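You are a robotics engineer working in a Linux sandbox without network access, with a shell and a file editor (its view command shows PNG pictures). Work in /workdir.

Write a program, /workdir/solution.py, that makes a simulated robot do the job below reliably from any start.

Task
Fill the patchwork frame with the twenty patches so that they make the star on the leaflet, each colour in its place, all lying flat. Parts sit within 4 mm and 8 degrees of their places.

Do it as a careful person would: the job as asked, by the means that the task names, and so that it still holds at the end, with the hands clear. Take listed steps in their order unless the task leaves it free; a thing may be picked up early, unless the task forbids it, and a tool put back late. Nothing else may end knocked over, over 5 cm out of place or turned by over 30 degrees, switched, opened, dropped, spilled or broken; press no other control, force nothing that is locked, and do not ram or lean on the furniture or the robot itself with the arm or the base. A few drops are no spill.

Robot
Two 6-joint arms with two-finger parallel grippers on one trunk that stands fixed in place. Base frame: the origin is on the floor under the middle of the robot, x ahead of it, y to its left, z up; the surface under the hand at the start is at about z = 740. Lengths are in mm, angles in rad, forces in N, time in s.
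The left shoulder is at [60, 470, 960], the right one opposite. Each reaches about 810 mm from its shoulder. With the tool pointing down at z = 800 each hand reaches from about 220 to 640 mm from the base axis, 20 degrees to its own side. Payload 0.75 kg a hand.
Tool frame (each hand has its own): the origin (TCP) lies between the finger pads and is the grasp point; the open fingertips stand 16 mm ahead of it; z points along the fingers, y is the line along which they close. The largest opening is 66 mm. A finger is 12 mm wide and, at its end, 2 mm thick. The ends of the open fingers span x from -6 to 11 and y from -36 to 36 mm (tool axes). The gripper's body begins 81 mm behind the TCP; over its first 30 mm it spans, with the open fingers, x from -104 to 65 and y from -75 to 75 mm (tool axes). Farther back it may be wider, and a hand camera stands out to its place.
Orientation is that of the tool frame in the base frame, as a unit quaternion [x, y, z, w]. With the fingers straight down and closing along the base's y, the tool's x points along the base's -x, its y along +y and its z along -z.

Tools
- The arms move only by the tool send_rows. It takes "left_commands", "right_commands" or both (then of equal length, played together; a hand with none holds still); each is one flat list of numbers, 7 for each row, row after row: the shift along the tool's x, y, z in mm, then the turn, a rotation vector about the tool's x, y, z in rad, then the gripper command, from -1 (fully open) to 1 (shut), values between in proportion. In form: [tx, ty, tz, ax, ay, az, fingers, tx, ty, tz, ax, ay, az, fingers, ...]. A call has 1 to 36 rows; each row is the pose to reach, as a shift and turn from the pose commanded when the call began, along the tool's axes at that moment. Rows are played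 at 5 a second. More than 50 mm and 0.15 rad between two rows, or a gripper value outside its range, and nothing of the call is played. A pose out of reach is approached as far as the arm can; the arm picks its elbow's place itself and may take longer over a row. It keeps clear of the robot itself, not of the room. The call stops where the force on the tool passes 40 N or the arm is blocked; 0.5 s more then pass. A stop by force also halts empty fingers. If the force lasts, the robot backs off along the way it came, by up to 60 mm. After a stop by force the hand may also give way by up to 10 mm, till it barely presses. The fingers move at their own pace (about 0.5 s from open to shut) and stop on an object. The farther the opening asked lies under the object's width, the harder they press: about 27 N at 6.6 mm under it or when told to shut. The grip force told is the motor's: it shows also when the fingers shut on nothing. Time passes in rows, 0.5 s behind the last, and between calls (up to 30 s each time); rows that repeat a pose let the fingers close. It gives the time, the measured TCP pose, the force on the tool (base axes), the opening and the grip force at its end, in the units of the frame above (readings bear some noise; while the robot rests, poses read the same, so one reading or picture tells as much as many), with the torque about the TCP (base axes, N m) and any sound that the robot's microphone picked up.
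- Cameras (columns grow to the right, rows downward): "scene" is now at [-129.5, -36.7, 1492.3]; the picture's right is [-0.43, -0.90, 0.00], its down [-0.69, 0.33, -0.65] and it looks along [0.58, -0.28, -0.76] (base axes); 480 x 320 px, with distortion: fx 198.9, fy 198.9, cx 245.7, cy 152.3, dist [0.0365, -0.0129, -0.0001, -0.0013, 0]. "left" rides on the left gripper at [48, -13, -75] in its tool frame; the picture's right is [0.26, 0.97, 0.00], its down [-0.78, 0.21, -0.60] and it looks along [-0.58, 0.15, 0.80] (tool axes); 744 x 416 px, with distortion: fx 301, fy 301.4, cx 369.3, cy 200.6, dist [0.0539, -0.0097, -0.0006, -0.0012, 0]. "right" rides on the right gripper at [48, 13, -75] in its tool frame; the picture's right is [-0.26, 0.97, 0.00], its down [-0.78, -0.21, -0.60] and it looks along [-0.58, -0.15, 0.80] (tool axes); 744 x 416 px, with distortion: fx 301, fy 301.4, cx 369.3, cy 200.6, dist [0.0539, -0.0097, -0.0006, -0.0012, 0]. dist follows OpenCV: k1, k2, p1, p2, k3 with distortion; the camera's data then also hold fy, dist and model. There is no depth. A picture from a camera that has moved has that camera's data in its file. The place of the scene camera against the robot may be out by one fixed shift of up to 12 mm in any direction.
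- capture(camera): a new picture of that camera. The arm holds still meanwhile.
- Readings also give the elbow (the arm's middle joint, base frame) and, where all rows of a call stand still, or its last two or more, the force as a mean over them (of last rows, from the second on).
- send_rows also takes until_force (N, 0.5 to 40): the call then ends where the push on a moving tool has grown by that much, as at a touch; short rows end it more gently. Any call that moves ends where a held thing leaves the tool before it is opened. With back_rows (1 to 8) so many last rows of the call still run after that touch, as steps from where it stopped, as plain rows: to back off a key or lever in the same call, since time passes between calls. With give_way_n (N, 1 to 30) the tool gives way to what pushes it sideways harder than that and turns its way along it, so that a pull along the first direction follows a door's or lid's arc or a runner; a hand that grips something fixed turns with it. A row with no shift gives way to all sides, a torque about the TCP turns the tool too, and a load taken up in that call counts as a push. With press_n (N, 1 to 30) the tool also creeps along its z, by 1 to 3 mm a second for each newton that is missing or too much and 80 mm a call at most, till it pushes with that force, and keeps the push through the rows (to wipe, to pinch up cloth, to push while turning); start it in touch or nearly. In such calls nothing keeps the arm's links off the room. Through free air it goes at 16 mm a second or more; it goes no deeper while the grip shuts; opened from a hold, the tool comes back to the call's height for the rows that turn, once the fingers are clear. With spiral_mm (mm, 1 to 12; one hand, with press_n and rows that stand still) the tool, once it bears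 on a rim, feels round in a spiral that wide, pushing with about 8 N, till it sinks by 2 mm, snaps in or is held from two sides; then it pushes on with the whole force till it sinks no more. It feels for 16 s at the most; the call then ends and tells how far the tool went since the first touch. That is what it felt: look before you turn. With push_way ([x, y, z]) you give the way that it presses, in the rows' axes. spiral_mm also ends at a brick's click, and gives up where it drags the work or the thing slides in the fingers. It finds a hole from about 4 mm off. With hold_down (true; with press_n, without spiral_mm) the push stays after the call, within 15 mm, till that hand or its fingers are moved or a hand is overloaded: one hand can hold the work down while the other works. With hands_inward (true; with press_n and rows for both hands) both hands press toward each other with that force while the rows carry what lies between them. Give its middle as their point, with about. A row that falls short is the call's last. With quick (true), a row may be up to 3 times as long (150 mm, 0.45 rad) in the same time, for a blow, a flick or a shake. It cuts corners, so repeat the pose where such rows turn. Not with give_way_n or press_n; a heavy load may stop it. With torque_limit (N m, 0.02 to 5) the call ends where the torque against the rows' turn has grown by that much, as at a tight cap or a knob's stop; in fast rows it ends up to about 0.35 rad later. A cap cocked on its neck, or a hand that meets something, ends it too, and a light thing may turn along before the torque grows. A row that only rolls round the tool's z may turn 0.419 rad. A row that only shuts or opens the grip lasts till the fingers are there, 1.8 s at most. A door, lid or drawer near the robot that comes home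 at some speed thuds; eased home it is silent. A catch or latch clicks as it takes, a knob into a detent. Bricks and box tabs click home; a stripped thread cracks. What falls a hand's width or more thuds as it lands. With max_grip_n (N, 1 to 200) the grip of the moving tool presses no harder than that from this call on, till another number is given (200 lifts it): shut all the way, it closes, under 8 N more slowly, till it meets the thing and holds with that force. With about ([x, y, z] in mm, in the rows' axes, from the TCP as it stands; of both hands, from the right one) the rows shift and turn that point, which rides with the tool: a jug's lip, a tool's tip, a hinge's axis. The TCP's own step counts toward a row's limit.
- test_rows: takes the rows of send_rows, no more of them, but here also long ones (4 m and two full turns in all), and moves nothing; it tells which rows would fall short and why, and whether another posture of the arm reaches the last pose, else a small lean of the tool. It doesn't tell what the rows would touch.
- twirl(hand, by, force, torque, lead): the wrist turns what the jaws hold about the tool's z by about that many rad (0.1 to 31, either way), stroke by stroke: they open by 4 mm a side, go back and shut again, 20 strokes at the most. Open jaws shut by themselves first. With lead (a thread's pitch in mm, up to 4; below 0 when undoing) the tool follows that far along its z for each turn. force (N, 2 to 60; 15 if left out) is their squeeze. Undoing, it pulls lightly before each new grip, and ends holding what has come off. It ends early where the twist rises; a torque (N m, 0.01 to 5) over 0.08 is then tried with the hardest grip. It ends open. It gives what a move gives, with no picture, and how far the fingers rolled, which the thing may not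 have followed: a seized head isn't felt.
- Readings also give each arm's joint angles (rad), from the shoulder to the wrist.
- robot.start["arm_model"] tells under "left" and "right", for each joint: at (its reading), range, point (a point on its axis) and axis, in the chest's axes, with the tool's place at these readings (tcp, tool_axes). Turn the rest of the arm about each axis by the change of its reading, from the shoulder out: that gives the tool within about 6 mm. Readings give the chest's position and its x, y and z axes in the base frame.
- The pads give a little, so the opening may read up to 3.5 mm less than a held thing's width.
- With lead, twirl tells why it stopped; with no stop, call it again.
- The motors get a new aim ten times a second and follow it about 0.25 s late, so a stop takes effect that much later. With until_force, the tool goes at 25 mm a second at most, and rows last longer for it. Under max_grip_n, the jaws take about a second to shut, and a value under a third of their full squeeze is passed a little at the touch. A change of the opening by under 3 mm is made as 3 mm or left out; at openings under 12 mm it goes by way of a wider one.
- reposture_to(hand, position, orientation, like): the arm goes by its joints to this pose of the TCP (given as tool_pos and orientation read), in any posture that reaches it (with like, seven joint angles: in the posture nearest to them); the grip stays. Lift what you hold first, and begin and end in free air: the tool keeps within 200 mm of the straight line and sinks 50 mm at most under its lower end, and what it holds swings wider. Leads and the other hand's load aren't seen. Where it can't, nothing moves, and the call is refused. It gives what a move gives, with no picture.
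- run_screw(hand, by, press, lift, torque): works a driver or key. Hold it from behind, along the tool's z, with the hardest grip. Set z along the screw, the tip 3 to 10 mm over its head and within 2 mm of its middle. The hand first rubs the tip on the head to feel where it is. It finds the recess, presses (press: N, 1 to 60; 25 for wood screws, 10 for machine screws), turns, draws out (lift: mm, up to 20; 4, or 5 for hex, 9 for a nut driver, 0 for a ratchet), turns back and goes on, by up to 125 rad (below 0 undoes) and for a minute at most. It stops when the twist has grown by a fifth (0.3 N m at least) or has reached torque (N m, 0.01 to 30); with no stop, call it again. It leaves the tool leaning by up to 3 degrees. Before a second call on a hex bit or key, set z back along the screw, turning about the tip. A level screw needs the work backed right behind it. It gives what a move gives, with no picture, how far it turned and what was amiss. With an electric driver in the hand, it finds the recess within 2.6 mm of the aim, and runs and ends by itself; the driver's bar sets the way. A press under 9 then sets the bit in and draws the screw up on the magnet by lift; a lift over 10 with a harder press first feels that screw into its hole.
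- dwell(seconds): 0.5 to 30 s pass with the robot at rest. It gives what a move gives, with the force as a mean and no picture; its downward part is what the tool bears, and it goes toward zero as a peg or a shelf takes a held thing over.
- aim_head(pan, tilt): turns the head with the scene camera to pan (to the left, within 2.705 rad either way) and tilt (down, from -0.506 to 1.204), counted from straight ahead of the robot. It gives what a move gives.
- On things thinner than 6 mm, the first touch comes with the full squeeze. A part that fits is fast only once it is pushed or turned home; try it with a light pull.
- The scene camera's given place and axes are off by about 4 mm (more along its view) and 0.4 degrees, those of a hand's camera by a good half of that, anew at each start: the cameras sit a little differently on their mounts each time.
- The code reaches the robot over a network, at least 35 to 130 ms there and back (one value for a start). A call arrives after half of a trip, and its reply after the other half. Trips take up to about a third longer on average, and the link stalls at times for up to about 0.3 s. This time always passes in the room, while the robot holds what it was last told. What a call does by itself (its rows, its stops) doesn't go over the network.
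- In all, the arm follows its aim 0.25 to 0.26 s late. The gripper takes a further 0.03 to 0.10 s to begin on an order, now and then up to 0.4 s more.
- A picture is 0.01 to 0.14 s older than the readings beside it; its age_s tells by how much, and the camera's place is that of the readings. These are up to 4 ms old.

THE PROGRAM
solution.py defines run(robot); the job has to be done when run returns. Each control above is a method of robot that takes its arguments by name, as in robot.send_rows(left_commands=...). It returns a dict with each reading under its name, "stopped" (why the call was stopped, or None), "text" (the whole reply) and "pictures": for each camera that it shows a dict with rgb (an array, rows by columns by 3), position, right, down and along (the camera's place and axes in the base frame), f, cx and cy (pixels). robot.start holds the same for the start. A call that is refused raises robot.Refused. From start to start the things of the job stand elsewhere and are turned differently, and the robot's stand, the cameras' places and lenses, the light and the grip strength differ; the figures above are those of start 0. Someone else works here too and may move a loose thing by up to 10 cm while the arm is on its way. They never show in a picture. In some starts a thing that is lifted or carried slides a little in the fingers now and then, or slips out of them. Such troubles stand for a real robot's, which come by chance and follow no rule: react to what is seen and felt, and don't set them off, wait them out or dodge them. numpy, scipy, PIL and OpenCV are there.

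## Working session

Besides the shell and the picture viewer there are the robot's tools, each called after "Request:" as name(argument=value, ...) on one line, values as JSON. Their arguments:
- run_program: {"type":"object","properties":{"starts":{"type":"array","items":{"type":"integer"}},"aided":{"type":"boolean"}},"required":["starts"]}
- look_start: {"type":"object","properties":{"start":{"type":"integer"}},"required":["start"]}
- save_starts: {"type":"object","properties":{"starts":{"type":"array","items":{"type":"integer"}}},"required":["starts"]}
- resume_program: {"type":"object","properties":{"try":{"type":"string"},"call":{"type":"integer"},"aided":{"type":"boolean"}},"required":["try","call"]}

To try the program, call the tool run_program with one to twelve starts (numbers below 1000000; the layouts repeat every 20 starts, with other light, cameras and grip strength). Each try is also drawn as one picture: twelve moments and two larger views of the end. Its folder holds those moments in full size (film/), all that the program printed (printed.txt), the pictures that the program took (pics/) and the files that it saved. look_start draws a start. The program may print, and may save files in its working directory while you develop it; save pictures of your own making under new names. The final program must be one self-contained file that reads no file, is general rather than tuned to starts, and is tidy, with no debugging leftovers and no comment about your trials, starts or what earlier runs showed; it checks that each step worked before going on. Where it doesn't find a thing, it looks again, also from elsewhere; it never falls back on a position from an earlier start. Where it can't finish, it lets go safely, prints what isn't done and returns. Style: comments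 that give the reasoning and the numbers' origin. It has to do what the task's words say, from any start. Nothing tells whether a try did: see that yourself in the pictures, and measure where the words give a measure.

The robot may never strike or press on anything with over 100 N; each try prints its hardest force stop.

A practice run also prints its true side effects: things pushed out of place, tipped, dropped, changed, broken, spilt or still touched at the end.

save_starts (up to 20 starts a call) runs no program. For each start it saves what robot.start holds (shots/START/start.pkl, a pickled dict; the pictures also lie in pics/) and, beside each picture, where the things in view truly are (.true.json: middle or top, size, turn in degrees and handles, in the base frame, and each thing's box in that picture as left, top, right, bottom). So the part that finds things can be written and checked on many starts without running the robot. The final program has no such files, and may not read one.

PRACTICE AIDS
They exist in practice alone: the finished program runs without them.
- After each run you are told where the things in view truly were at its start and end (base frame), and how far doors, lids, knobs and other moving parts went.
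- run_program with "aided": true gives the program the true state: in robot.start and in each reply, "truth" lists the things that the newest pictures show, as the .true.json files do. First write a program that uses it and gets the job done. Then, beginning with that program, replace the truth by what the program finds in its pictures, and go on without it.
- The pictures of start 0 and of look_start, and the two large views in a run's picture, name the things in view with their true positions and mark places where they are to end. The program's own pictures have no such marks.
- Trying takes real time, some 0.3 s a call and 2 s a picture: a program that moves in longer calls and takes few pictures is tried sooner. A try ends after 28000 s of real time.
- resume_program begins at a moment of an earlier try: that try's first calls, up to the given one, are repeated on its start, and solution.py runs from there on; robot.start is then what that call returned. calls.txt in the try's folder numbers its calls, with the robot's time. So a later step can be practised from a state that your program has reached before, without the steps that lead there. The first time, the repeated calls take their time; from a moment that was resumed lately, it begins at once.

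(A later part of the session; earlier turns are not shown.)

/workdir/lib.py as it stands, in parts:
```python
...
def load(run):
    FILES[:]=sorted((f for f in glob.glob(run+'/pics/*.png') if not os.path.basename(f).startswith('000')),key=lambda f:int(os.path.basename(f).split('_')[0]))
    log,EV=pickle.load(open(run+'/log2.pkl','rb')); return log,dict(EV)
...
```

```bash
cd /workdir && cat src/d_hand.py src/dev.py; cat sb.sh
```

```text
# ----------------------------------------------------------------------------
# An arm with its camera
# ----------------------------------------------------------------------------

class Hand(Arm):
    def __init__(self, robot, side):
        super().__init__(robot, side)
        self.table, self.whites = None, []
        self.calibrated = self.parked = False
        self.lens = Picture(robot.start["pictures"][side])
        self.lens.hide_fingers(self.mount, FULL_OPENING, 8)

    def look(self):
        picture = Picture(self.robot.capture(camera=self.side)["pictures"][self.side])
        # The picture's own camera place is the reading at the moment it was taken.
        self.q = self.match(self.q, picture.place @ inverse(self.given_mount), 1e-3)
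        picture.place = self.tool @ self.mount
        picture.hide_fingers(self.mount, self.width, 3 if self.calibrated else 14)
        # The views from high up, before calibration, show enough of the table to tell its white.
        if not self.calibrated:
            self.whites.append(picture.table_white(self.tool[:2, 3], 300))
        picture.balance(np.median(self.whites, axis=0))
        return picture

    def park(self):
        """Folded up in front of its own shoulder, out of the other arm's way."""
        if not self.parked:
            self.travel(raised(self.tool, max(0, 850 - self.tool[2, 3])),
                        pose(tool_axes(0, 0), [self.shoulder[0] + 250, 1.1 * self.shoulder[1], 950]))
        self.parked = True

    def room(self, position, axes):
        """How far the whole hand stays in front of the leaflet."""
        return self.table.room(hand_corners(position, axes)).min(axis=-1)

    def too_far(self, position, axes):
        too_far = super().too_far(position, axes)
        if self.table:
            room = self.room(position, axes)
            too_far |= room < min(room[0], room[-1], 15) - 1
        return too_far

    def viewpoints(self, heights):
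        """A spread of safe tool poses above the table to choose views from."""
        stands = np.array(list(itertools.product(
            np.arange(250, 660, 45), np.arange(-640, 420, 45), heights,
            np.radians(np.arange(-150, 151, 30)), (-0.3, 0, 0.3))))
        position, axes = stands[:, :3], tool_axes(stands[:, 3], stands[:, 4])
        free = self.within_reach(position, axes, slack=2) & (self.room(position, axes) > 30)
        poses = np.tile(np.eye(4), (free.sum(), 1, 1))
        poses[:, :3, :3], poses[:, :3, 3] = axes[free], position[free]
        return poses[::len(poses) // 2500 + 1]

    def sees(self, poses, points, farthest, border=0):
        """For each tool pose and point: would the point show, at least `border` pixels
        from the fingers and the picture's edge, and no more than 50 degrees aslant?"""
        cameras = poses @ self.mount
        rays = (points[None] - cameras[:, None, :3, 3]).astype(np.float32)
        seen = rays @ cameras[:, :3, :3].astype(np.float32)
        pixels = seen[..., :2] / np.maximum(seen[..., 2:], 1) * self.lens.focal + self.lens.centre
        room = cv2.distanceTransform(np.pad(self.lens.clear, 1).astype(np.uint8), cv2.DIST_L2, 3)[1:-1, 1:-1]
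        distance = np.linalg.norm(rays, axis=-1)
        return (sample(room, pixels) > border) & (distance < farthest) & (-rays[..., 2] > 0.64 * distance)

    def in_order(self, poses):
        """Nearest first, by the joints' travel."""
        left = dict(enumerate(self.solve(poses[:, :3, 3], poses[:, :3, :3])[0]))
        q, order = self.q, []
        while left:
            order.append(min(left, key=lambda i: np.abs((left[i] - q) * [3, 3, 3, 1, 1, 1]).max()))
            q = left.pop(order[-1])
        return poses[order]

    def calibration_views(self, frame, count):
        """Poses that show the frame well and differ as much as possible in every joint."""
        poses = self.viewpoints((800, 840, 880))
        marks = carry(frame, ground_grid((-90, 91), (-90, 91), 22.5, 0).reshape(-1, 3))
        shown = self.sees(poses, marks, 330).mean(axis=1)
        poses = poses[shown >= min(0.6, np.sort(shown)[-8 * count])]
        q = self.solve(poses[:, :3, 3], poses[:, :3, :3])[0] * [2, 2, 2, 2, 1.5, 0.7]
        picks = [np.linalg.norm(q - q.mean(axis=0), axis=1).argmin()]
        while len(picks) < count:
            picks.append(np.linalg.norm(q[:, None] - q[picks], axis=-1).min(axis=1).argmax())
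        return self.in_order(poses[picks])

    def covering_views(self, points, farthest, most, used=()):
        """Few poses that between them show as many of the points as can be seen,
        with the camera 60 mm or more from the places that have been used."""
        poses = self.viewpoints((830, 860, 900))
        for eye in used:
            poses = poses[np.linalg.norm((poses @ self.mount)[:, :3, 3] - eye, axis=1) > 60]
        shown = self.sees(poses, points, farthest, border=45)
        unseen, picks = shown.any(axis=0), []
        while unseen.any() and len(picks) < most:
            picks.append((shown & unseen).sum(axis=1).argmax())
            unseen &= ~shown[picks[-1]]
        return self.in_order(poses[picks])


class Sighting:
    """A thing's pose in a camera's frame, with the motor angles at that moment."""

    # What constant joint offsets leave unexplained: 0.3 mm and 1.5 mrad.
    UNEXPLAINED = np.diag(np.array([0.3] * 3 + [1.5e-3] * 3) ** 2)

    def __init__(self, hand, picture, fit, kind=None):
        self.hand, self.q, self.kind = hand, hand.q.copy(), kind
        self.seen = inverse(picture.place) @ fit.place
        self.whiten = np.linalg.inv(np.linalg.cholesky(fit.covariance + self.UNEXPLAINED))
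        self.doubt = np.trace(fit.covariance[:3, :3]) / fit.share ** 4

    def turn(self, angle):
        self.seen = self.seen @ pose(rz(angle))
        self.whiten = self.whiten @ np.kron(np.eye(2), rz(angle))

    def place(self):
        return self.hand.tool_at(self.q) @ self.hand.mount @ self.seen


def calibrate(hands, groups, heights):
    """Find each arm's joint offsets, its stand and its camera's mounting, together with the places
    of the things that were sighted. Each group holds the sightings of one thing, which lies flat
    at about the height given. Returns the places."""
    sightings = [sighting for group in groups for sighting in group]
    thing = np.repeat(np.arange(len(groups)), [len(group) for group in groups])
    owner = np.array([hands.index(sighting.hand) for sighting in sightings])
    q, seen, whiten = (np.array([getattr(sighting, name) for sighting in sightings])
                       for name in ("q", "seen", "whiten"))
    guess = np.array([(*group[0].place()[:2, 3], z, yaw_of(group[0].place())) for group, z in zip(groups, heights)])
    # The task's figures: tool off by 2 to 6 degrees, cameras by about 2.5 mm and 0.25 degrees.
    # A base that is bolted on may be off by 1.5 mm and half a degree.
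    sigma = np.r_[np.tile(np.repeat([0.03, 0.05, 2.5, 0.005, 1.5, 0.008], 3), len(hands)),
                  np.tile([50, 50, 0.4, 0.3], len(groups))]
    split = 18 * len(hands)

    def unpack(x):
        x = x * sigma
        for hand, own in zip(hands, x[:split].reshape(-1, 18)):
            base = pose(position=hand.shoulder)
            hand.offset, hand.mount = own[:6], moved_by(hand.given_mount, own[6:12])
            hand.stand = moved_by(base, own[12:]) @ inverse(base)
        return guess + x[split:].reshape(-1, 4)

    def misses(x):
        places, found = unpack(x)[thing], np.empty_like(seen)
        for i, hand in enumerate(hands):
            found[owner == i] = hand.tool_at(q[owner == i]) @ hand.mount @ seen[owner == i]
        back = np.swapaxes(found[:, :3, :3], 1, 2)
        return apply(whiten, np.c_[apply(back, places[:, :3] - found[:, :3, 3]), log_rot(back @ rz(places[:, 3]))])

    x = np.zeros(len(sigma))
    x[:split] = np.concatenate([np.r_[hand.offset, np.zeros(12)] for hand in hands]) / sigma[:split]
    # The robust loss lets a wrong sighting, or a patch that lies lower than a tray, stand apart.
    for loss in ("soft_l1", "cauchy"):
        x = least_squares(lambda x: np.r_[misses(x).ravel(), x], x, loss=loss, f_scale=2, ftol=1e-4, max_nfev=30).x
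    return [flat_pose(*place) for place in unpack(x)]


def group_sightings(sightings):
    """Sightings of the same patch, the surest first. No two knobs stand closer than 28 mm."""
    groups = []
    for sighting in sorted(sightings, key=lambda sighting: sighting.doubt):
        place = sighting.place()
        near = [group for group in groups if np.linalg.norm((group[0].place() - place)[:2, 3]) < 25]
        if not near:
            groups.append([sighting])
        for group in near:
            turn = yaw_of(group[0].place()) - yaw_of(place)
            if group[0].kind is sighting.kind and abs(wrap(turn, sighting.kind.period)) < 0.25:
                # A square looks the same at every quarter turn; name the same one in all sightings.
                sighting.turn(turn - wrap(turn, sighting.kind.period))
                group.append(sighting)
                break
    return groups


import pickle, time, builtins, traceback
_f=open('dev.txt','w',buffering=1)
np.set_printoptions(precision=1,suppress=True,linewidth=220)
class Spy:
    """development only: records every call"""
    def __init__(s,robot): s._r=robot; s.start=robot.start; s.Refused=robot.Refused; s.log=[('start',{},robot.start)]; s.t=0; s.pics=0; s.truth=None
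    def __getattr__(s,n):
        f=getattr(s._r,n)
        def g(**kw):
            drop=n=='send_rows' and inject(kw)
            r=f(**kw)
            if drop: r['stopped']='test drop'
            k=dict(r); s.t=r.get('time',s.t)
            if r.get('truth'): s.truth=r['truth']
            if k.get('pictures'):
                s.pics+=1; k['pictures']={c:{**p,'rgb':s.pics} for c,p in k['pictures'].items()}
            s.log.append((n,kw,k))
            if r.get('stopped'): say('STOPPED',r['stopped'])
            return r
        return g
SPY=[None]; EV=[]
DROP=0; RNG=[None]
def inject(kw):
    """test of the recovery: open the fingers at a random moment of a carry"""
    j=JOB[0]
    if not DROP or not j or not j.held or j.hand.opening!=0 or j.hand.side+'_commands' not in kw: return
    if RNG[0] is None: RNG[0]=np.random.default_rng(int(abs(j.frame[0,3])*1e4))
    h=j.hand; rows=np.reshape(kw[h.side+'_commands'],(-1,7))
    for k,row in enumerate(rows[:-2]):
        p=h.tool@pose(exp_rot(row[3:6]),row[:3])@j.in_hand
        w=(p[2,3]>762)*((.5+len(j.in_frame())/6) if j.frame_distance(p)<105 else 1.5 if abs(j.table.tray_depth(p[:3,3]))<12 else .15)
        if RNG[0].random()<DROP*w:
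            rows=rows[:k+4].copy(); rows[k+1:,6]=0; kw[h.side+'_commands']=[float(v) for v in rows.ravel()]
            say('INJECT',j.held.kind.name,p[:3,3],'in frame',carry(inverse(j.frame),p[:3,3])); return True
def say(*a): builtins.print('%4d %5.0f'%(len(SPY[0].log)-1,SPY[0].t),*a,file=_f)
def xyzw(m): return np.r_[m[:3,3],np.degrees(yaw_of(m))]
def snap(job): return dict(frame=job.frame,patches=[(p.kind.name,p.place.copy()) for p in job.patches],held=job.patches.index(job.held) if job.held in job.patches else None,in_hand=job.in_hand,cal={h.side:(h.offset,h.mount,np.median(h.whites,axis=0),h.stand) for h in job.hands},table=job.table.__dict__ if job.table and not EV else None)
def hook(cls,name,before=None,after=None):
    f=getattr(cls,name)
    def g(s,*a,**k):
        st=before(s,*a,**k) if before else None
        try: r=f(s,*a,**k)
        except (Setback,Stopped,Impossible) as e:
            if not getattr(e,'told',0): e.told=1; say('!!',name,repr(e))
            raise
        if after: after(s,r,st,*a,**k)
        return r
    setattr(cls,name,g)
_fp=track_patch; _ff=fit_frame; LAST={}
def track_patch(picture,kind,prior,sigma,solids):
    f=_fp(picture,kind,prior,sigma,solids); LAST['p']=(f,prior); return f
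def fit_frame(picture,prior,sigma,reaches,solids=()):
    f=_ff(picture,prior,sigma,reaches,solids); LAST['f']=(f,prior); return f
def fs(k):
    f,prior=LAST[k]; return '%.2f/%d d%s'%(f.share,f.hits,difference(prior,f.place)*[1,1,1,57.3,57.3,57.3])
def _survey(j,r,st):
    say('survey',xyzw(j.frame),[sum(p.kind is k for p in j.patches) for k in KINDS],*[h.offset*1e3 for h in j.hands]); EV.append((len(SPY[0].log)-1,snap(j)))
def _move(j,m):
    y,l=yaw_and_lean(m.grip[:3,:3]); say('== MOVE',m.hand.side,m.patch.kind.name,xyzw(m.patch.place),'->','cell %d'%j.cells.index(m.cell) if m.cell else 'spot',xyzw(m.place),'grip %.0f lean %.0f cost %.1f'%(np.degrees(y),np.degrees(l),m.cost))
def _refit(j,r,st,pic,patch,sigma,spread=None):
    if (not r and LAST['p'][0].hits>=20) or not (sigma is SEATED or spread): say('   refit',patch.kind.name,'held' if patch is j.held else 'nb' if sigma is SEATED else '',r,fs('p'))
def _letgo(j,r,patch):
    c=min((c for c in j.cells if c.kind is patch.kind),key=lambda c:patch.distance(j.frame@c.place))
    if patch.distance(j.frame@c.place)<20:
        d=inverse(j.frame)@patch.place; say('   LAID off packed',(d-c.packed)[:3,3],'%.1f deg'%np.degrees(wrap(yaw_of(d)-yaw_of(c.place),patch.kind.period)))
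hook(Job,'survey',after=_survey); hook(Job,'carry_out',before=_move); hook(Job,'refit',after=_refit)
hook(Job,'let_go',before=lambda j:j.held,after=_letgo)
hook(Job,'watch_frame'); hook(Job,'follow_frame',after=lambda j,r,st,*a:say('   frame',fs('f')))
hook(Job,'take',after=lambda j,r,st,*a:say('   picked width',j.hand.width,j.in_hand[:3,3]))
hook(Job,'recover',before=lambda j:say('RECOVER width',j.hand.width)); hook(Job,'hunt',before=lambda j,k,a,r:say('HUNT',k.name,a[:2,3],r),after=lambda j,r,st,*a:say('hunt',r,_odd(j)))
hook(Job,'inspect',before=lambda j:say('INSPECT'),after=lambda j,r,st:say('inspect',r,*['%.1f/%.0f'%(d[0],np.degrees(d[1])) for d in [min(deviation(c.kind,p.place,j.frame@c.place) for p in j.patches if p.kind is c.kind) for c in j.cells]]))
def _note(j,r,st,p):
    if EV: say('   note',p.kind.name,'flat' if p.flat else 'ASKEW',xyzw(p.place),'tilt %.0f'%np.degrees(np.arccos(min(1,p.place[2,2]))))
hook(Job,'note',after=_note)
def _odd(j):
    return [(t['name'],t['centre'],t['foot_top_z'],t['tilt']) for t in SPY[0].truth or [] if 'frame' not in t['name'] and (t['tilt']>2 or t['foot_top_z'][0]>750)]
hook(Job,'find_frame_again',before=lambda j:say('FRAME AGAIN',fs('f')),after=lambda j,r,st:say('frame at',xyzw(j.frame)))
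hook(Job,'shift_frame',before=lambda j,s:say('PULL',xyzw(j.frame),s))
PUSH=0
def _push(j,r,st):
    x=j.frame[0,3]
    if PUSH: j.shift_frame(np.array([-100. if x<400 else 65., 0 if x<525 else 25, 0])); say('pushed; reachable',j.reaches_cells(j.frame))
hook(Job,'survey',after=_push)
for _n in ('put_down','confirm','watch_held','insert','next_move'): hook(Job,_n)
JOB=[None]
hook(Job,'do',before=lambda j:JOB.__setitem__(0,j))
hook(Hand,'look',after=lambda h,r,st:EV.append((len(SPY[0].log)-1,snap(JOB[0]))) if EV else None)
def _nudge(h,r,st,target,point,**k):
    say('      nudge',st,'->',(carry(h.tool,point)-carry(target,point)),'%.1f'%np.degrees(log_rot(h.tool[:3,:3]@target[:3,:3].T)[2]),*k.values())
hook(Arm,'nudge',before=lambda h,target,point,**k:carry(h.tool,point)-carry(target,point),after=_nudge)
DR=[]
hook(Arm,'drive',before=lambda h,path,opening=None:(h.q.copy(),np.r_[h.friction,h.weight],h.commanded.copy()),after=lambda h,r,st,path,opening=None:DR.append((len(SPY[0].log)-1,h.side,*st,np.array(path),h.q.copy())))
_run=run
def run(robot):
    SPY[0]=robot=Spy(robot); t0=time.time(); c0=time.process_time()
    try: _run(robot)
    except Exception: say(traceback.format_exc()); raise
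    finally:
        say('END pics %d real %.0f cpu %.0f'%(robot.pics,time.time()-t0,time.process_time()-c0)); pickle.dump((robot.log,EV),open('log2.pkl','wb')); pickle.dump(DR,open('drives.pkl','wb'))
#!/bin/sh
# brief summary of a batch: ./sb.sh 021
export OMP_NUM_THREADS=1 OPENBLAS_NUM_THREADS=1
for d in runs/$1_*; do echo "${d#runs/$1_start} $(grep -c MOVE $d/dev.txt) mv, insp $(grep -c INSPECT $d/dev.txt), $(python3 fin.py $d | awk '{print $3,$4,$7,$8}'):" $(grep -E '!!|PULL|FRAME|Error' $d/dev.txt | sed -E "s/^ *([0-9]+) +[0-9]+ (!! )?/\1 /; s/Setback\('(the patch has |a )?//; s/'\)//; s/watch_held |confirm //; s/patch is not where it was/gone/" | cut -c1-40 | tr '\n' ';' | cut -c1-400); done
```

```bash
cd /workdir && awk '$1>=112 && $1<=130' runs/023_start402/dev.txt | cut -c1-220; echo; awk '$1>=118 && $1<=150' runs/023_start408/dev.txt | cut -c1-220; echo;  awk '$1>=275 && $1<=305' runs/023_start417/dev.txt | cut -c1-220
```

```text
 112   289       nudge [-0.9  0.6 17.6] -> [-0.3  0.7 -2.6] -0.0
 113   290       nudge [ 2.9 -2.6 -1.1] -> [-0.9  1.1 -0.6] 0.4 True
 114   292       nudge [-0.9  1.1 -0.6] -> [0.3 0.1 0.1] 0.2 True
 117   295    frame 0.86/122 d[-0.5  1.   0.3  0.1 -0.   0. ]
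 117   295    refit green  True 0.99/58 d[-0.  -0.  -0.2 -0.1 -0.  -0. ]
 117   295    LAID off packed [ 0.7  0.  -0.2] 0.1 deg
 117   295 == MOVE left green [443.6 190.5 744.   83.4] -> spot [430.  40. 744.  75.] grip 172 lean -8 cost 4.5
 120   305    refit green  True 0.97/84 d[-0.5  0.2  0.3 -0.  -0.1 -0.2]
 122   309       nudge [-0.5  1.2 10.8] -> [-0.5  1.   0.2] -0.3 False
 123   310    picked width 10.8 [ 5.4  0.  30.3]
 126   315    refit green held True 0.86/35 d[-1.  -0.3  0.1  0.   0.1  0. ]
 128   320       nudge [ 3.5 -5.9 19.6] -> [ 5.  -7.5 19.7] 0.0
 129   322       nudge [ 5.  -7.5 19.7] -> [ 5.8 -8.4 19.7] 0.2
 130   325       nudge [ 5.8 -8.4 19.7] -> [ 6.2 -8.4 19.6] -0.1
 130   325 !! put_down Setback('something is in the way of a patch')
 130   325 RECOVER width 11.2

 118   279    frame 0.86/181 d[-0.3  0.1  0.3 -0.1  0.1  0. ]
 118   279    refit green  True 0.98/77 d[ 0.  -0.  -0.2  0.   0.  -0. ]
 118   279    LAID off packed [-1.5 -0.4 -0.2] -0.2 deg
 118   279 == MOVE left green [452.5  68.4 744.    6.1] -> cell 0 [416.4 -27.8 748.  -91. ] grip -158 lean 15 cost 0.7
 121   290    refit green  True 0.98/68 d[ 0.   0.4  0.1 -0.  -0.1 -0. ]
 123   294       nudge [-0.5 -0.8 11.2] -> [-0.4 -0.8 -0.1] -0.3 False
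 124   296    picked width 11.1 [-1.5  0.  30.3]
 126   298    refit green held True 0.98/46 d[ 0.4 -0.2 -0.1 -0.   0.  -0.2]
 130   310    frame 0.95/204 d[ 0.  -0.3 -0.3  0.1  0.   0. ]
 130   310    refit green held True 1.00/48 d[-0.2  0.1 -0.1 -0.1 -0.1 10.2]
 131   312 STOPPED stopped in row 6 (left hand): the held thing left the tool; the commanded pose is now the measured one
 131   312 !! drive Stopped('stopped in row 6 (left hand): the held thing left the tool; the commanded pose is now the measured one')
 131   312 RECOVER width 0.0
 134   316 HUNT green [411.3 -32.3] (50, 140)
 137   326    note green flat [413.1 -31.2 747.5   1.7] tilt 0
 137   326 hunt True []
 137   326 == MOVE right green [413.1 -31.2 747.5   1.7] -> cell 0 [416.4 -28.1 747.6  -1. ] grip -0 lean -8 cost 0.2
 139   330    refit green  True 1.00/88 d[-1.1  1.3  0.1 -0.   0.  -0.2]
 141   333       nudge [ 1.7 -2.  -0.6] -> [-1.1  0.6 -0.7] 0.1 True
 142   335       nudge [-1.1  0.6 11.3] -> [-1.1 -0.2  1.6] -0.0 False
 143   336       nudge [-1.1 -0.2  1.6] -> [0.1 1.2 1.6] 0.0 False
 144   338       nudge [0.1 1.2 1.6] -> [ 1.7 -2.6 -0.1] -0.5 False
 145   339       nudge [ 1.7 -2.6 -0.1] -> [-1.3 -0.4 -0.7] -0.1 True
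 146   340    picked width 11.1 [ 3.3  0.  29.7]
 147   340    frame 0.96/114 d[ 0.   0.3 -0.1 -0.1  0.  -0.1]
 147   340    refit green held True 0.94/41 d[ 0.6 -0.2  0.4 -0.1  0.2  0.4]
 148   342       nudge [-4.6 -2.9 -0.4] -> [ 0.6 -1.6  1.2] -0.3 True
 149   343       nudge [ 0.6 -1.6  1.2] -> [-0.3  0.6  0.9] 0.1 True

 275   580       nudge [-3.4  0.9  3. ] -> [ 0.3  0.5 -0. ] -0.0 False
 276   582       nudge [ 0.3  0.5 15.5] -> [-0.3 -0.4 -0.2] -0.1
 277   583       nudge [-2.3 -0.3  1.3] -> [-1.9  2.1  0.1] 0.2 True
 278   585       nudge [-1.9  2.1  0.1] -> [-0.2 -0.2  0.6] 0.0 True
 281   588    frame 0.91/169 d[-0.3 -0.3  0.1  0.1 -0.  -0. ]
 281   588    refit cream  True 0.92/20 d[-0.1  0.1  0.1 -0.   0.  -0.3]
 281   588    LAID off packed [-1.1 -0.9  0.1] -0.1 deg
 281   588 == MOVE right blue [ 466.1 -262.6  744.  -177.5] -> cell 12 [ 453.1 -112.4  747.7   86. ] grip -0 lean -0 cost 0.0
 284   601    refit blue  True 0.98/87 d[-0.1 -0.   0.3 -0.1 -0.1 -0.1]
 286   605       nudge [-1.4  0.3 12.3] -> [-0.   0.  -0.4] 0.1 False
 287   606 !! take Setback('the fingers missed the knob')
 287   606 RECOVER width 0.0
 290   611 == MOVE right blue [ 466.2 -262.6  744.3 -177.6] -> cell 12 [ 453.1 -112.4  747.7   86. ] grip 53 lean -0 cost 0.0
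 293   623    refit blue  False 0.00/0 d[0. 0. 0. 0. 0. 0.]
 293   623 HUNT blue [ 466.2 -262.6] (50, 140)
 297   628    note blue flat [ 533.8 -270.8  744.  -152.3] tilt 0
 297   628 hunt True []
 297   628 !! confirm Setback('a blue patch is not where it was')
 297   628 RECOVER width 65.8
 300   632 == MOVE right pink [ 521.7 -429.1  744.     1.6] -> cell 18 [ 475.6 -138.3  747.7  -94. ] grip -0 lean -0 cost 0.0
 302   638    refit pink  True 0.97/84 d[ 0.1  0.1  0.4  0.  -0.1  0.3]
 304   641       nudge [-1.8  0.1 -0.9] -> [ 0.9 -0.2 -0.8] -0.1 True
 305   643       nudge [ 0.9 -0.2 11.2] -> [-1.5  0.2  1. ] -0.3 False
```

```bash
cd /workdir && export OMP_NUM_THREADS=1 OPENBLAS_NUM_THREADS=1; cat sh.py; grep -n capture runs/023_start402/calls.txt | awk '$1+0>=115 && $1+0<=142' | cut -c1-80; sed -n 1,12p runs/023_start402/dev.txt | cut -c1-200; grep -E "MOVE" runs/023_start402/dev.txt | head -12 | cut -c1-170
```

```text
from lib import *
log,EV=load(sys.argv[1]); a=sys.argv[2:]; m=True
if a[0]=='-n': m=False; a=a[1:]
ims=[shot(log,EV,int(i),m) for i in a]
cv2.imwrite('v/a.png',tile(ims,2) if len(ims)<=6 else cv2.resize(tile(ims,3),None,fx=.72,fy=.72,interpolation=cv2.INTER_AREA))
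117:117 295.5 s capture
120:120 305.2 s capture
126:126 315.3 s capture
134:134 330.3 s capture
139:139 338.0 s capture
  77   214 survey [ 404.5 -154.5  747.8   -0.7] [4, 4, 4, 4, 2, 2] [  9.9   7.3  -0.9 -46.6  23.4  20.4] [  4.7  -1.    4.5 -36.3  -5.3 -11.2]
  77   214 == MOVE right green [ 438.1 -322.8  744.     1.9] -> cell 0 [465.9 -94.6 747.8  -0.7] grip 23 lean -0 cost 0.2
  80   225    refit green  True 0.98/76 d[ 0.   0.2 -0.6 -0.1 -0.  -0. ]
  82   229       nudge [-3.8 -0.3 -0.6] -> [-0.4  0.6 -0.5] 0.1 True
  83   231       nudge [-0.4  0.6 11.5] -> [-0.6 -0.7  1.1] 0.1 False
  84   232    picked width 10.8 [ 1.6  0.  30.7]
  86   234    refit green held True 0.98/44 d[-0.2 -0.1 -0.  -0.   0.   0.1]
  89   239    frame 0.99/181 d[-0.5  0.   0.2  0.1 -0.   0.1]
  89   239    refit green held True 0.99/45 d[ 0.1  0.  -0.2 -0.1  0.2  0.1]
  90   241       nudge [ 0.  -2.8  1.8] -> [-0.   0.3  1.7] 0.1 True
  91   243       nudge [-0.   0.3 17.2] -> [-0.9 -1.2 -0.1] 0.1
  92   245       nudge [-4.2 -4.4  1.4] -> [1.2 1.5 3.9] 0.0 True
  77   214 == MOVE right green [ 438.1 -322.8  744.     1.9] -> cell 0 [465.9 -94.6 747.8  -0.7] grip 23 lean -0 cost 0.2
  98   253 == MOVE left green [422.   56.6 744.   85.8] -> cell 5 [344.1 -93.1 747.8  -0.7] grip 105 lean 20 cost 1.3
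 117   295 == MOVE left green [443.6 190.5 744.   83.4] -> spot [430.  40. 744.  75.] grip 172 lean -8 cost 4.5
 139   338 == MOVE right green [471.4  99.7 744.2  74.5] -> cell 10 [ 342.8 -213.8  748.   -90.6] grip 142 lean 35 cost 6.1
 159   381 == MOVE left green [369.7 199.  744.   86. ] -> spot [410.  120.  744.    7.5] grip -128 lean -0 cost 7.4
 174   410 == MOVE right green [410.5 119.  744.    7.4] -> cell 15 [ 463.7 -215.3  747.4  -90.7] grip -142 lean 30 cost 4.2
 194   452 == MOVE right cream [ 506.7 -341.   744.    -6.3] -> cell 1 [ 467.7 -154.9  747.7   -0.6] grip 128 lean -0 cost 0.0
 215   483 == MOVE right cream [ 506.1 -456.9  744.    -1.3] -> cell 6 [404.5 -89.9 747.8  89.3] grip -38 lean -0 cost 0.0
 235   519 == MOVE right cream [506.   32.4 744.  158.6] -> cell 16 [ 402.8 -218.   748.   -90.8] grip 60 lean 25 cost 3.1
 258   564 == MOVE left cream [510.1 164.5 744.   -7.6] -> spot [270.  -40.  740.  -52.5] grip -0 lean -0 cost 3.4
 272   592 == MOVE right cream [270.1 -40.2 740.5 -52.9] -> cell 11 [ 339.7 -153.   747.8  179.3] grip 172 lean -0 cost 0.0
 291   630 == MOVE right pink [ 440.5 -434.6  744.   135.1] -> cell 3 [ 456.1 -183.7  748.    -0.9] grip 82 lean -8 cost 0.2
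```

```bash
cd /workdir && export OMP_NUM_THREADS=1 OPENBLAS_NUM_THREADS=1; python3 sh.py runs/023_start402 120 126 134 139
```

```text
(no output)
```

View /workdir/v/a.png

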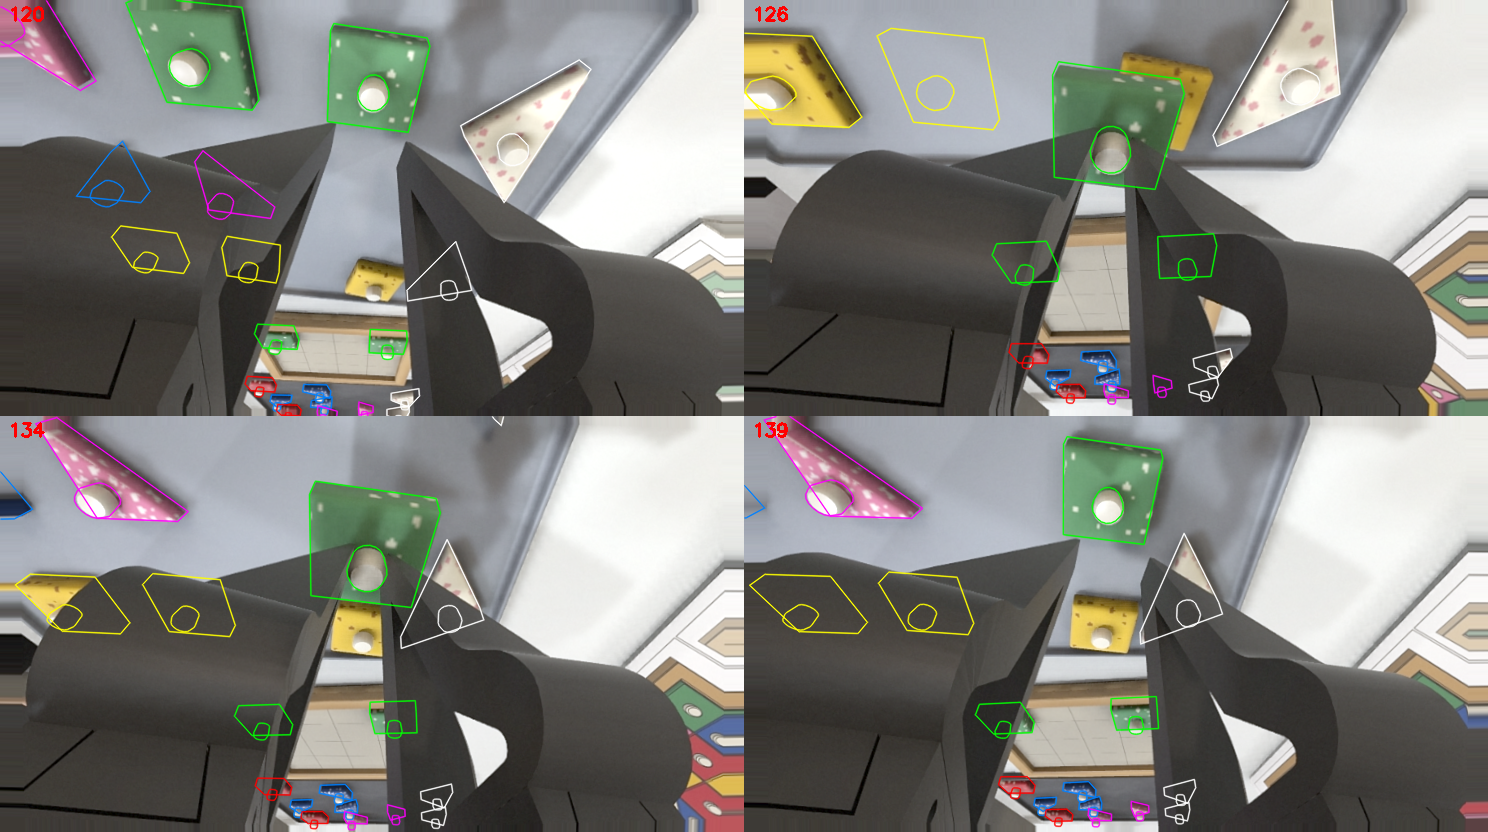

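```bash
cd /workdir && export OMP_NUM_THREADS=1 OPENBLAS_NUM_THREADS=1; cat t57.py; cat fin.py; grep -E "frame " runs/023_start417/dev.txt | sed -E 's/d\[/d[ /' | awk '{x=$6+0;y=$7+0; if (x*x+y*y>2.5) print}' | cut -c1-120
```

```text
# when do things jump (aided logs)?
import pickle,sys,glob,numpy as np
for run in sorted(glob.glob('runs/02[1-9]_*')):
    try: log,EV=pickle.load(open(run+'/log2.pkl','rb'))
    except Exception: continue
    last=None; out=[]; t=0; tools={}
    for i,(n,k,r) in enumerate(log):
        t=r.get('time',t)
        for s in ('left','right'):
            if s+'_tool_pos' in r: tools[s]=np.round(r[s+'_tool_pos'])
        f=[x for x in r.get('truth') or [] if 'frame' in x['name']]
        if f:
            c=np.array(f[0]['centre'][:2]+[f[0]['yaw']])
            if last is not None and np.abs(c-last)[:2].max()>5: out.append((i,round(t),last,c))
            last=c
    if out: print(run,out)
from lib import *
def devs(t):
    f=[x for x in t if 'frame' in x['name']][0]; F=flat_pose(*f['centre'][:2],748,wrap(np.radians(f['yaw']),np.pi/2)); C=star(); out=[]
    for x in t:
        if 'patch' in x['name'] and 'frame' not in x['name']:
            m,shape=true_place(x); r=inverse(F)@m
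            c=min((c for c in C if c.kind.shape is shape),key=lambda c:np.linalg.norm((c.place-r)[:2,3]))
            out.append((c.kind.name,(r-c.place)[:2,3],np.degrees(wrap(yaw_of(r)-yaw_of(c.place),c.kind.period)),x['foot_top_z'][0],x['tilt']))
    return out
if __name__=='__main__':
  for run in sys.argv[1:]:
    log,EV=load(run); t=[r['truth'] for n,k,r in log if r.get('truth') and len(r['truth'])>12][-1]; d=devs(t)
    n=np.array([np.linalg.norm(x[1]) for x in d]); print(run,len(d),'max %.1f mean %.1f yaw %.0f'%(n.max(),n.mean(),max(abs(x[2]) for x in d)),'mean shift',np.mean([x[1] for x in d],axis=0),d[n.argmax()][:2],set(x[3:] for x in d))
 202   429    frame 0.94/116 d[ -1.6  0.3  0.1  0.1 -0.  -0.3]
 371   758    frame 0.96/110 d[ -1.3 -1.3 -0.2 -0.   0.  -0.1]
 490   998    frame 0.84/125 d[  0.2  1.7 -0.2  0.  -0.   0.2]
 517  1060    frame 0.92/119 d[ -0.2 -1.8  0.3  0.   0.1  0. ]
 662  1335    frame 1.00/127 d[ -0.3  2.2 -0.1  0.   0.   0. ]
 665  1345    frame 0.83/145 d[ -1.2 -1.4  0.8 -0.1  0.   0.2]
```

```bash
cd /workdir && export OMP_NUM_THREADS=1 OPENBLAS_NUM_THREADS=1; cat > t63.py <<'E'
# small moves of the frame (aided logs)
import pickle,sys,numpy as np
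for run in sys.argv[1:]:
    log,EV=pickle.load(open(run+'/log2.pkl','rb')); last=None; out=[]
    for i,(n,k,r) in enumerate(log):
        f=[x for x in r.get('truth') or [] if 'frame' in x['name']]
        if f:
            c=np.array(f[0]['centre'][:2]+[f[0]['yaw']])
            if last is not None and np.abs(c-last).max()>0: out.append('%d:%s'%(i,','.join('%d'%v for v in c-last)))
            last=c
    print(run[-7:],*out)
E
python3 t63.py runs/023_*
```

```text
tart305 252:0,-1,0
tart400 92:-1,0,0
tart402 113:0,1,0
tart403 184:0,-1,0
tart407 95:-1,0,0
tart408
tart410
tart411 115:-1,1,0 191:-1,0,0
tart414 253:-1,0,0 378:1,0,0
tart416 232:0,1,0
tart417 94:-1,-1,0 113:0,1,0 196:-1,0,-1 197:-1,0,0 345:-1,-1,0
tart418 209:0,0,-1
```

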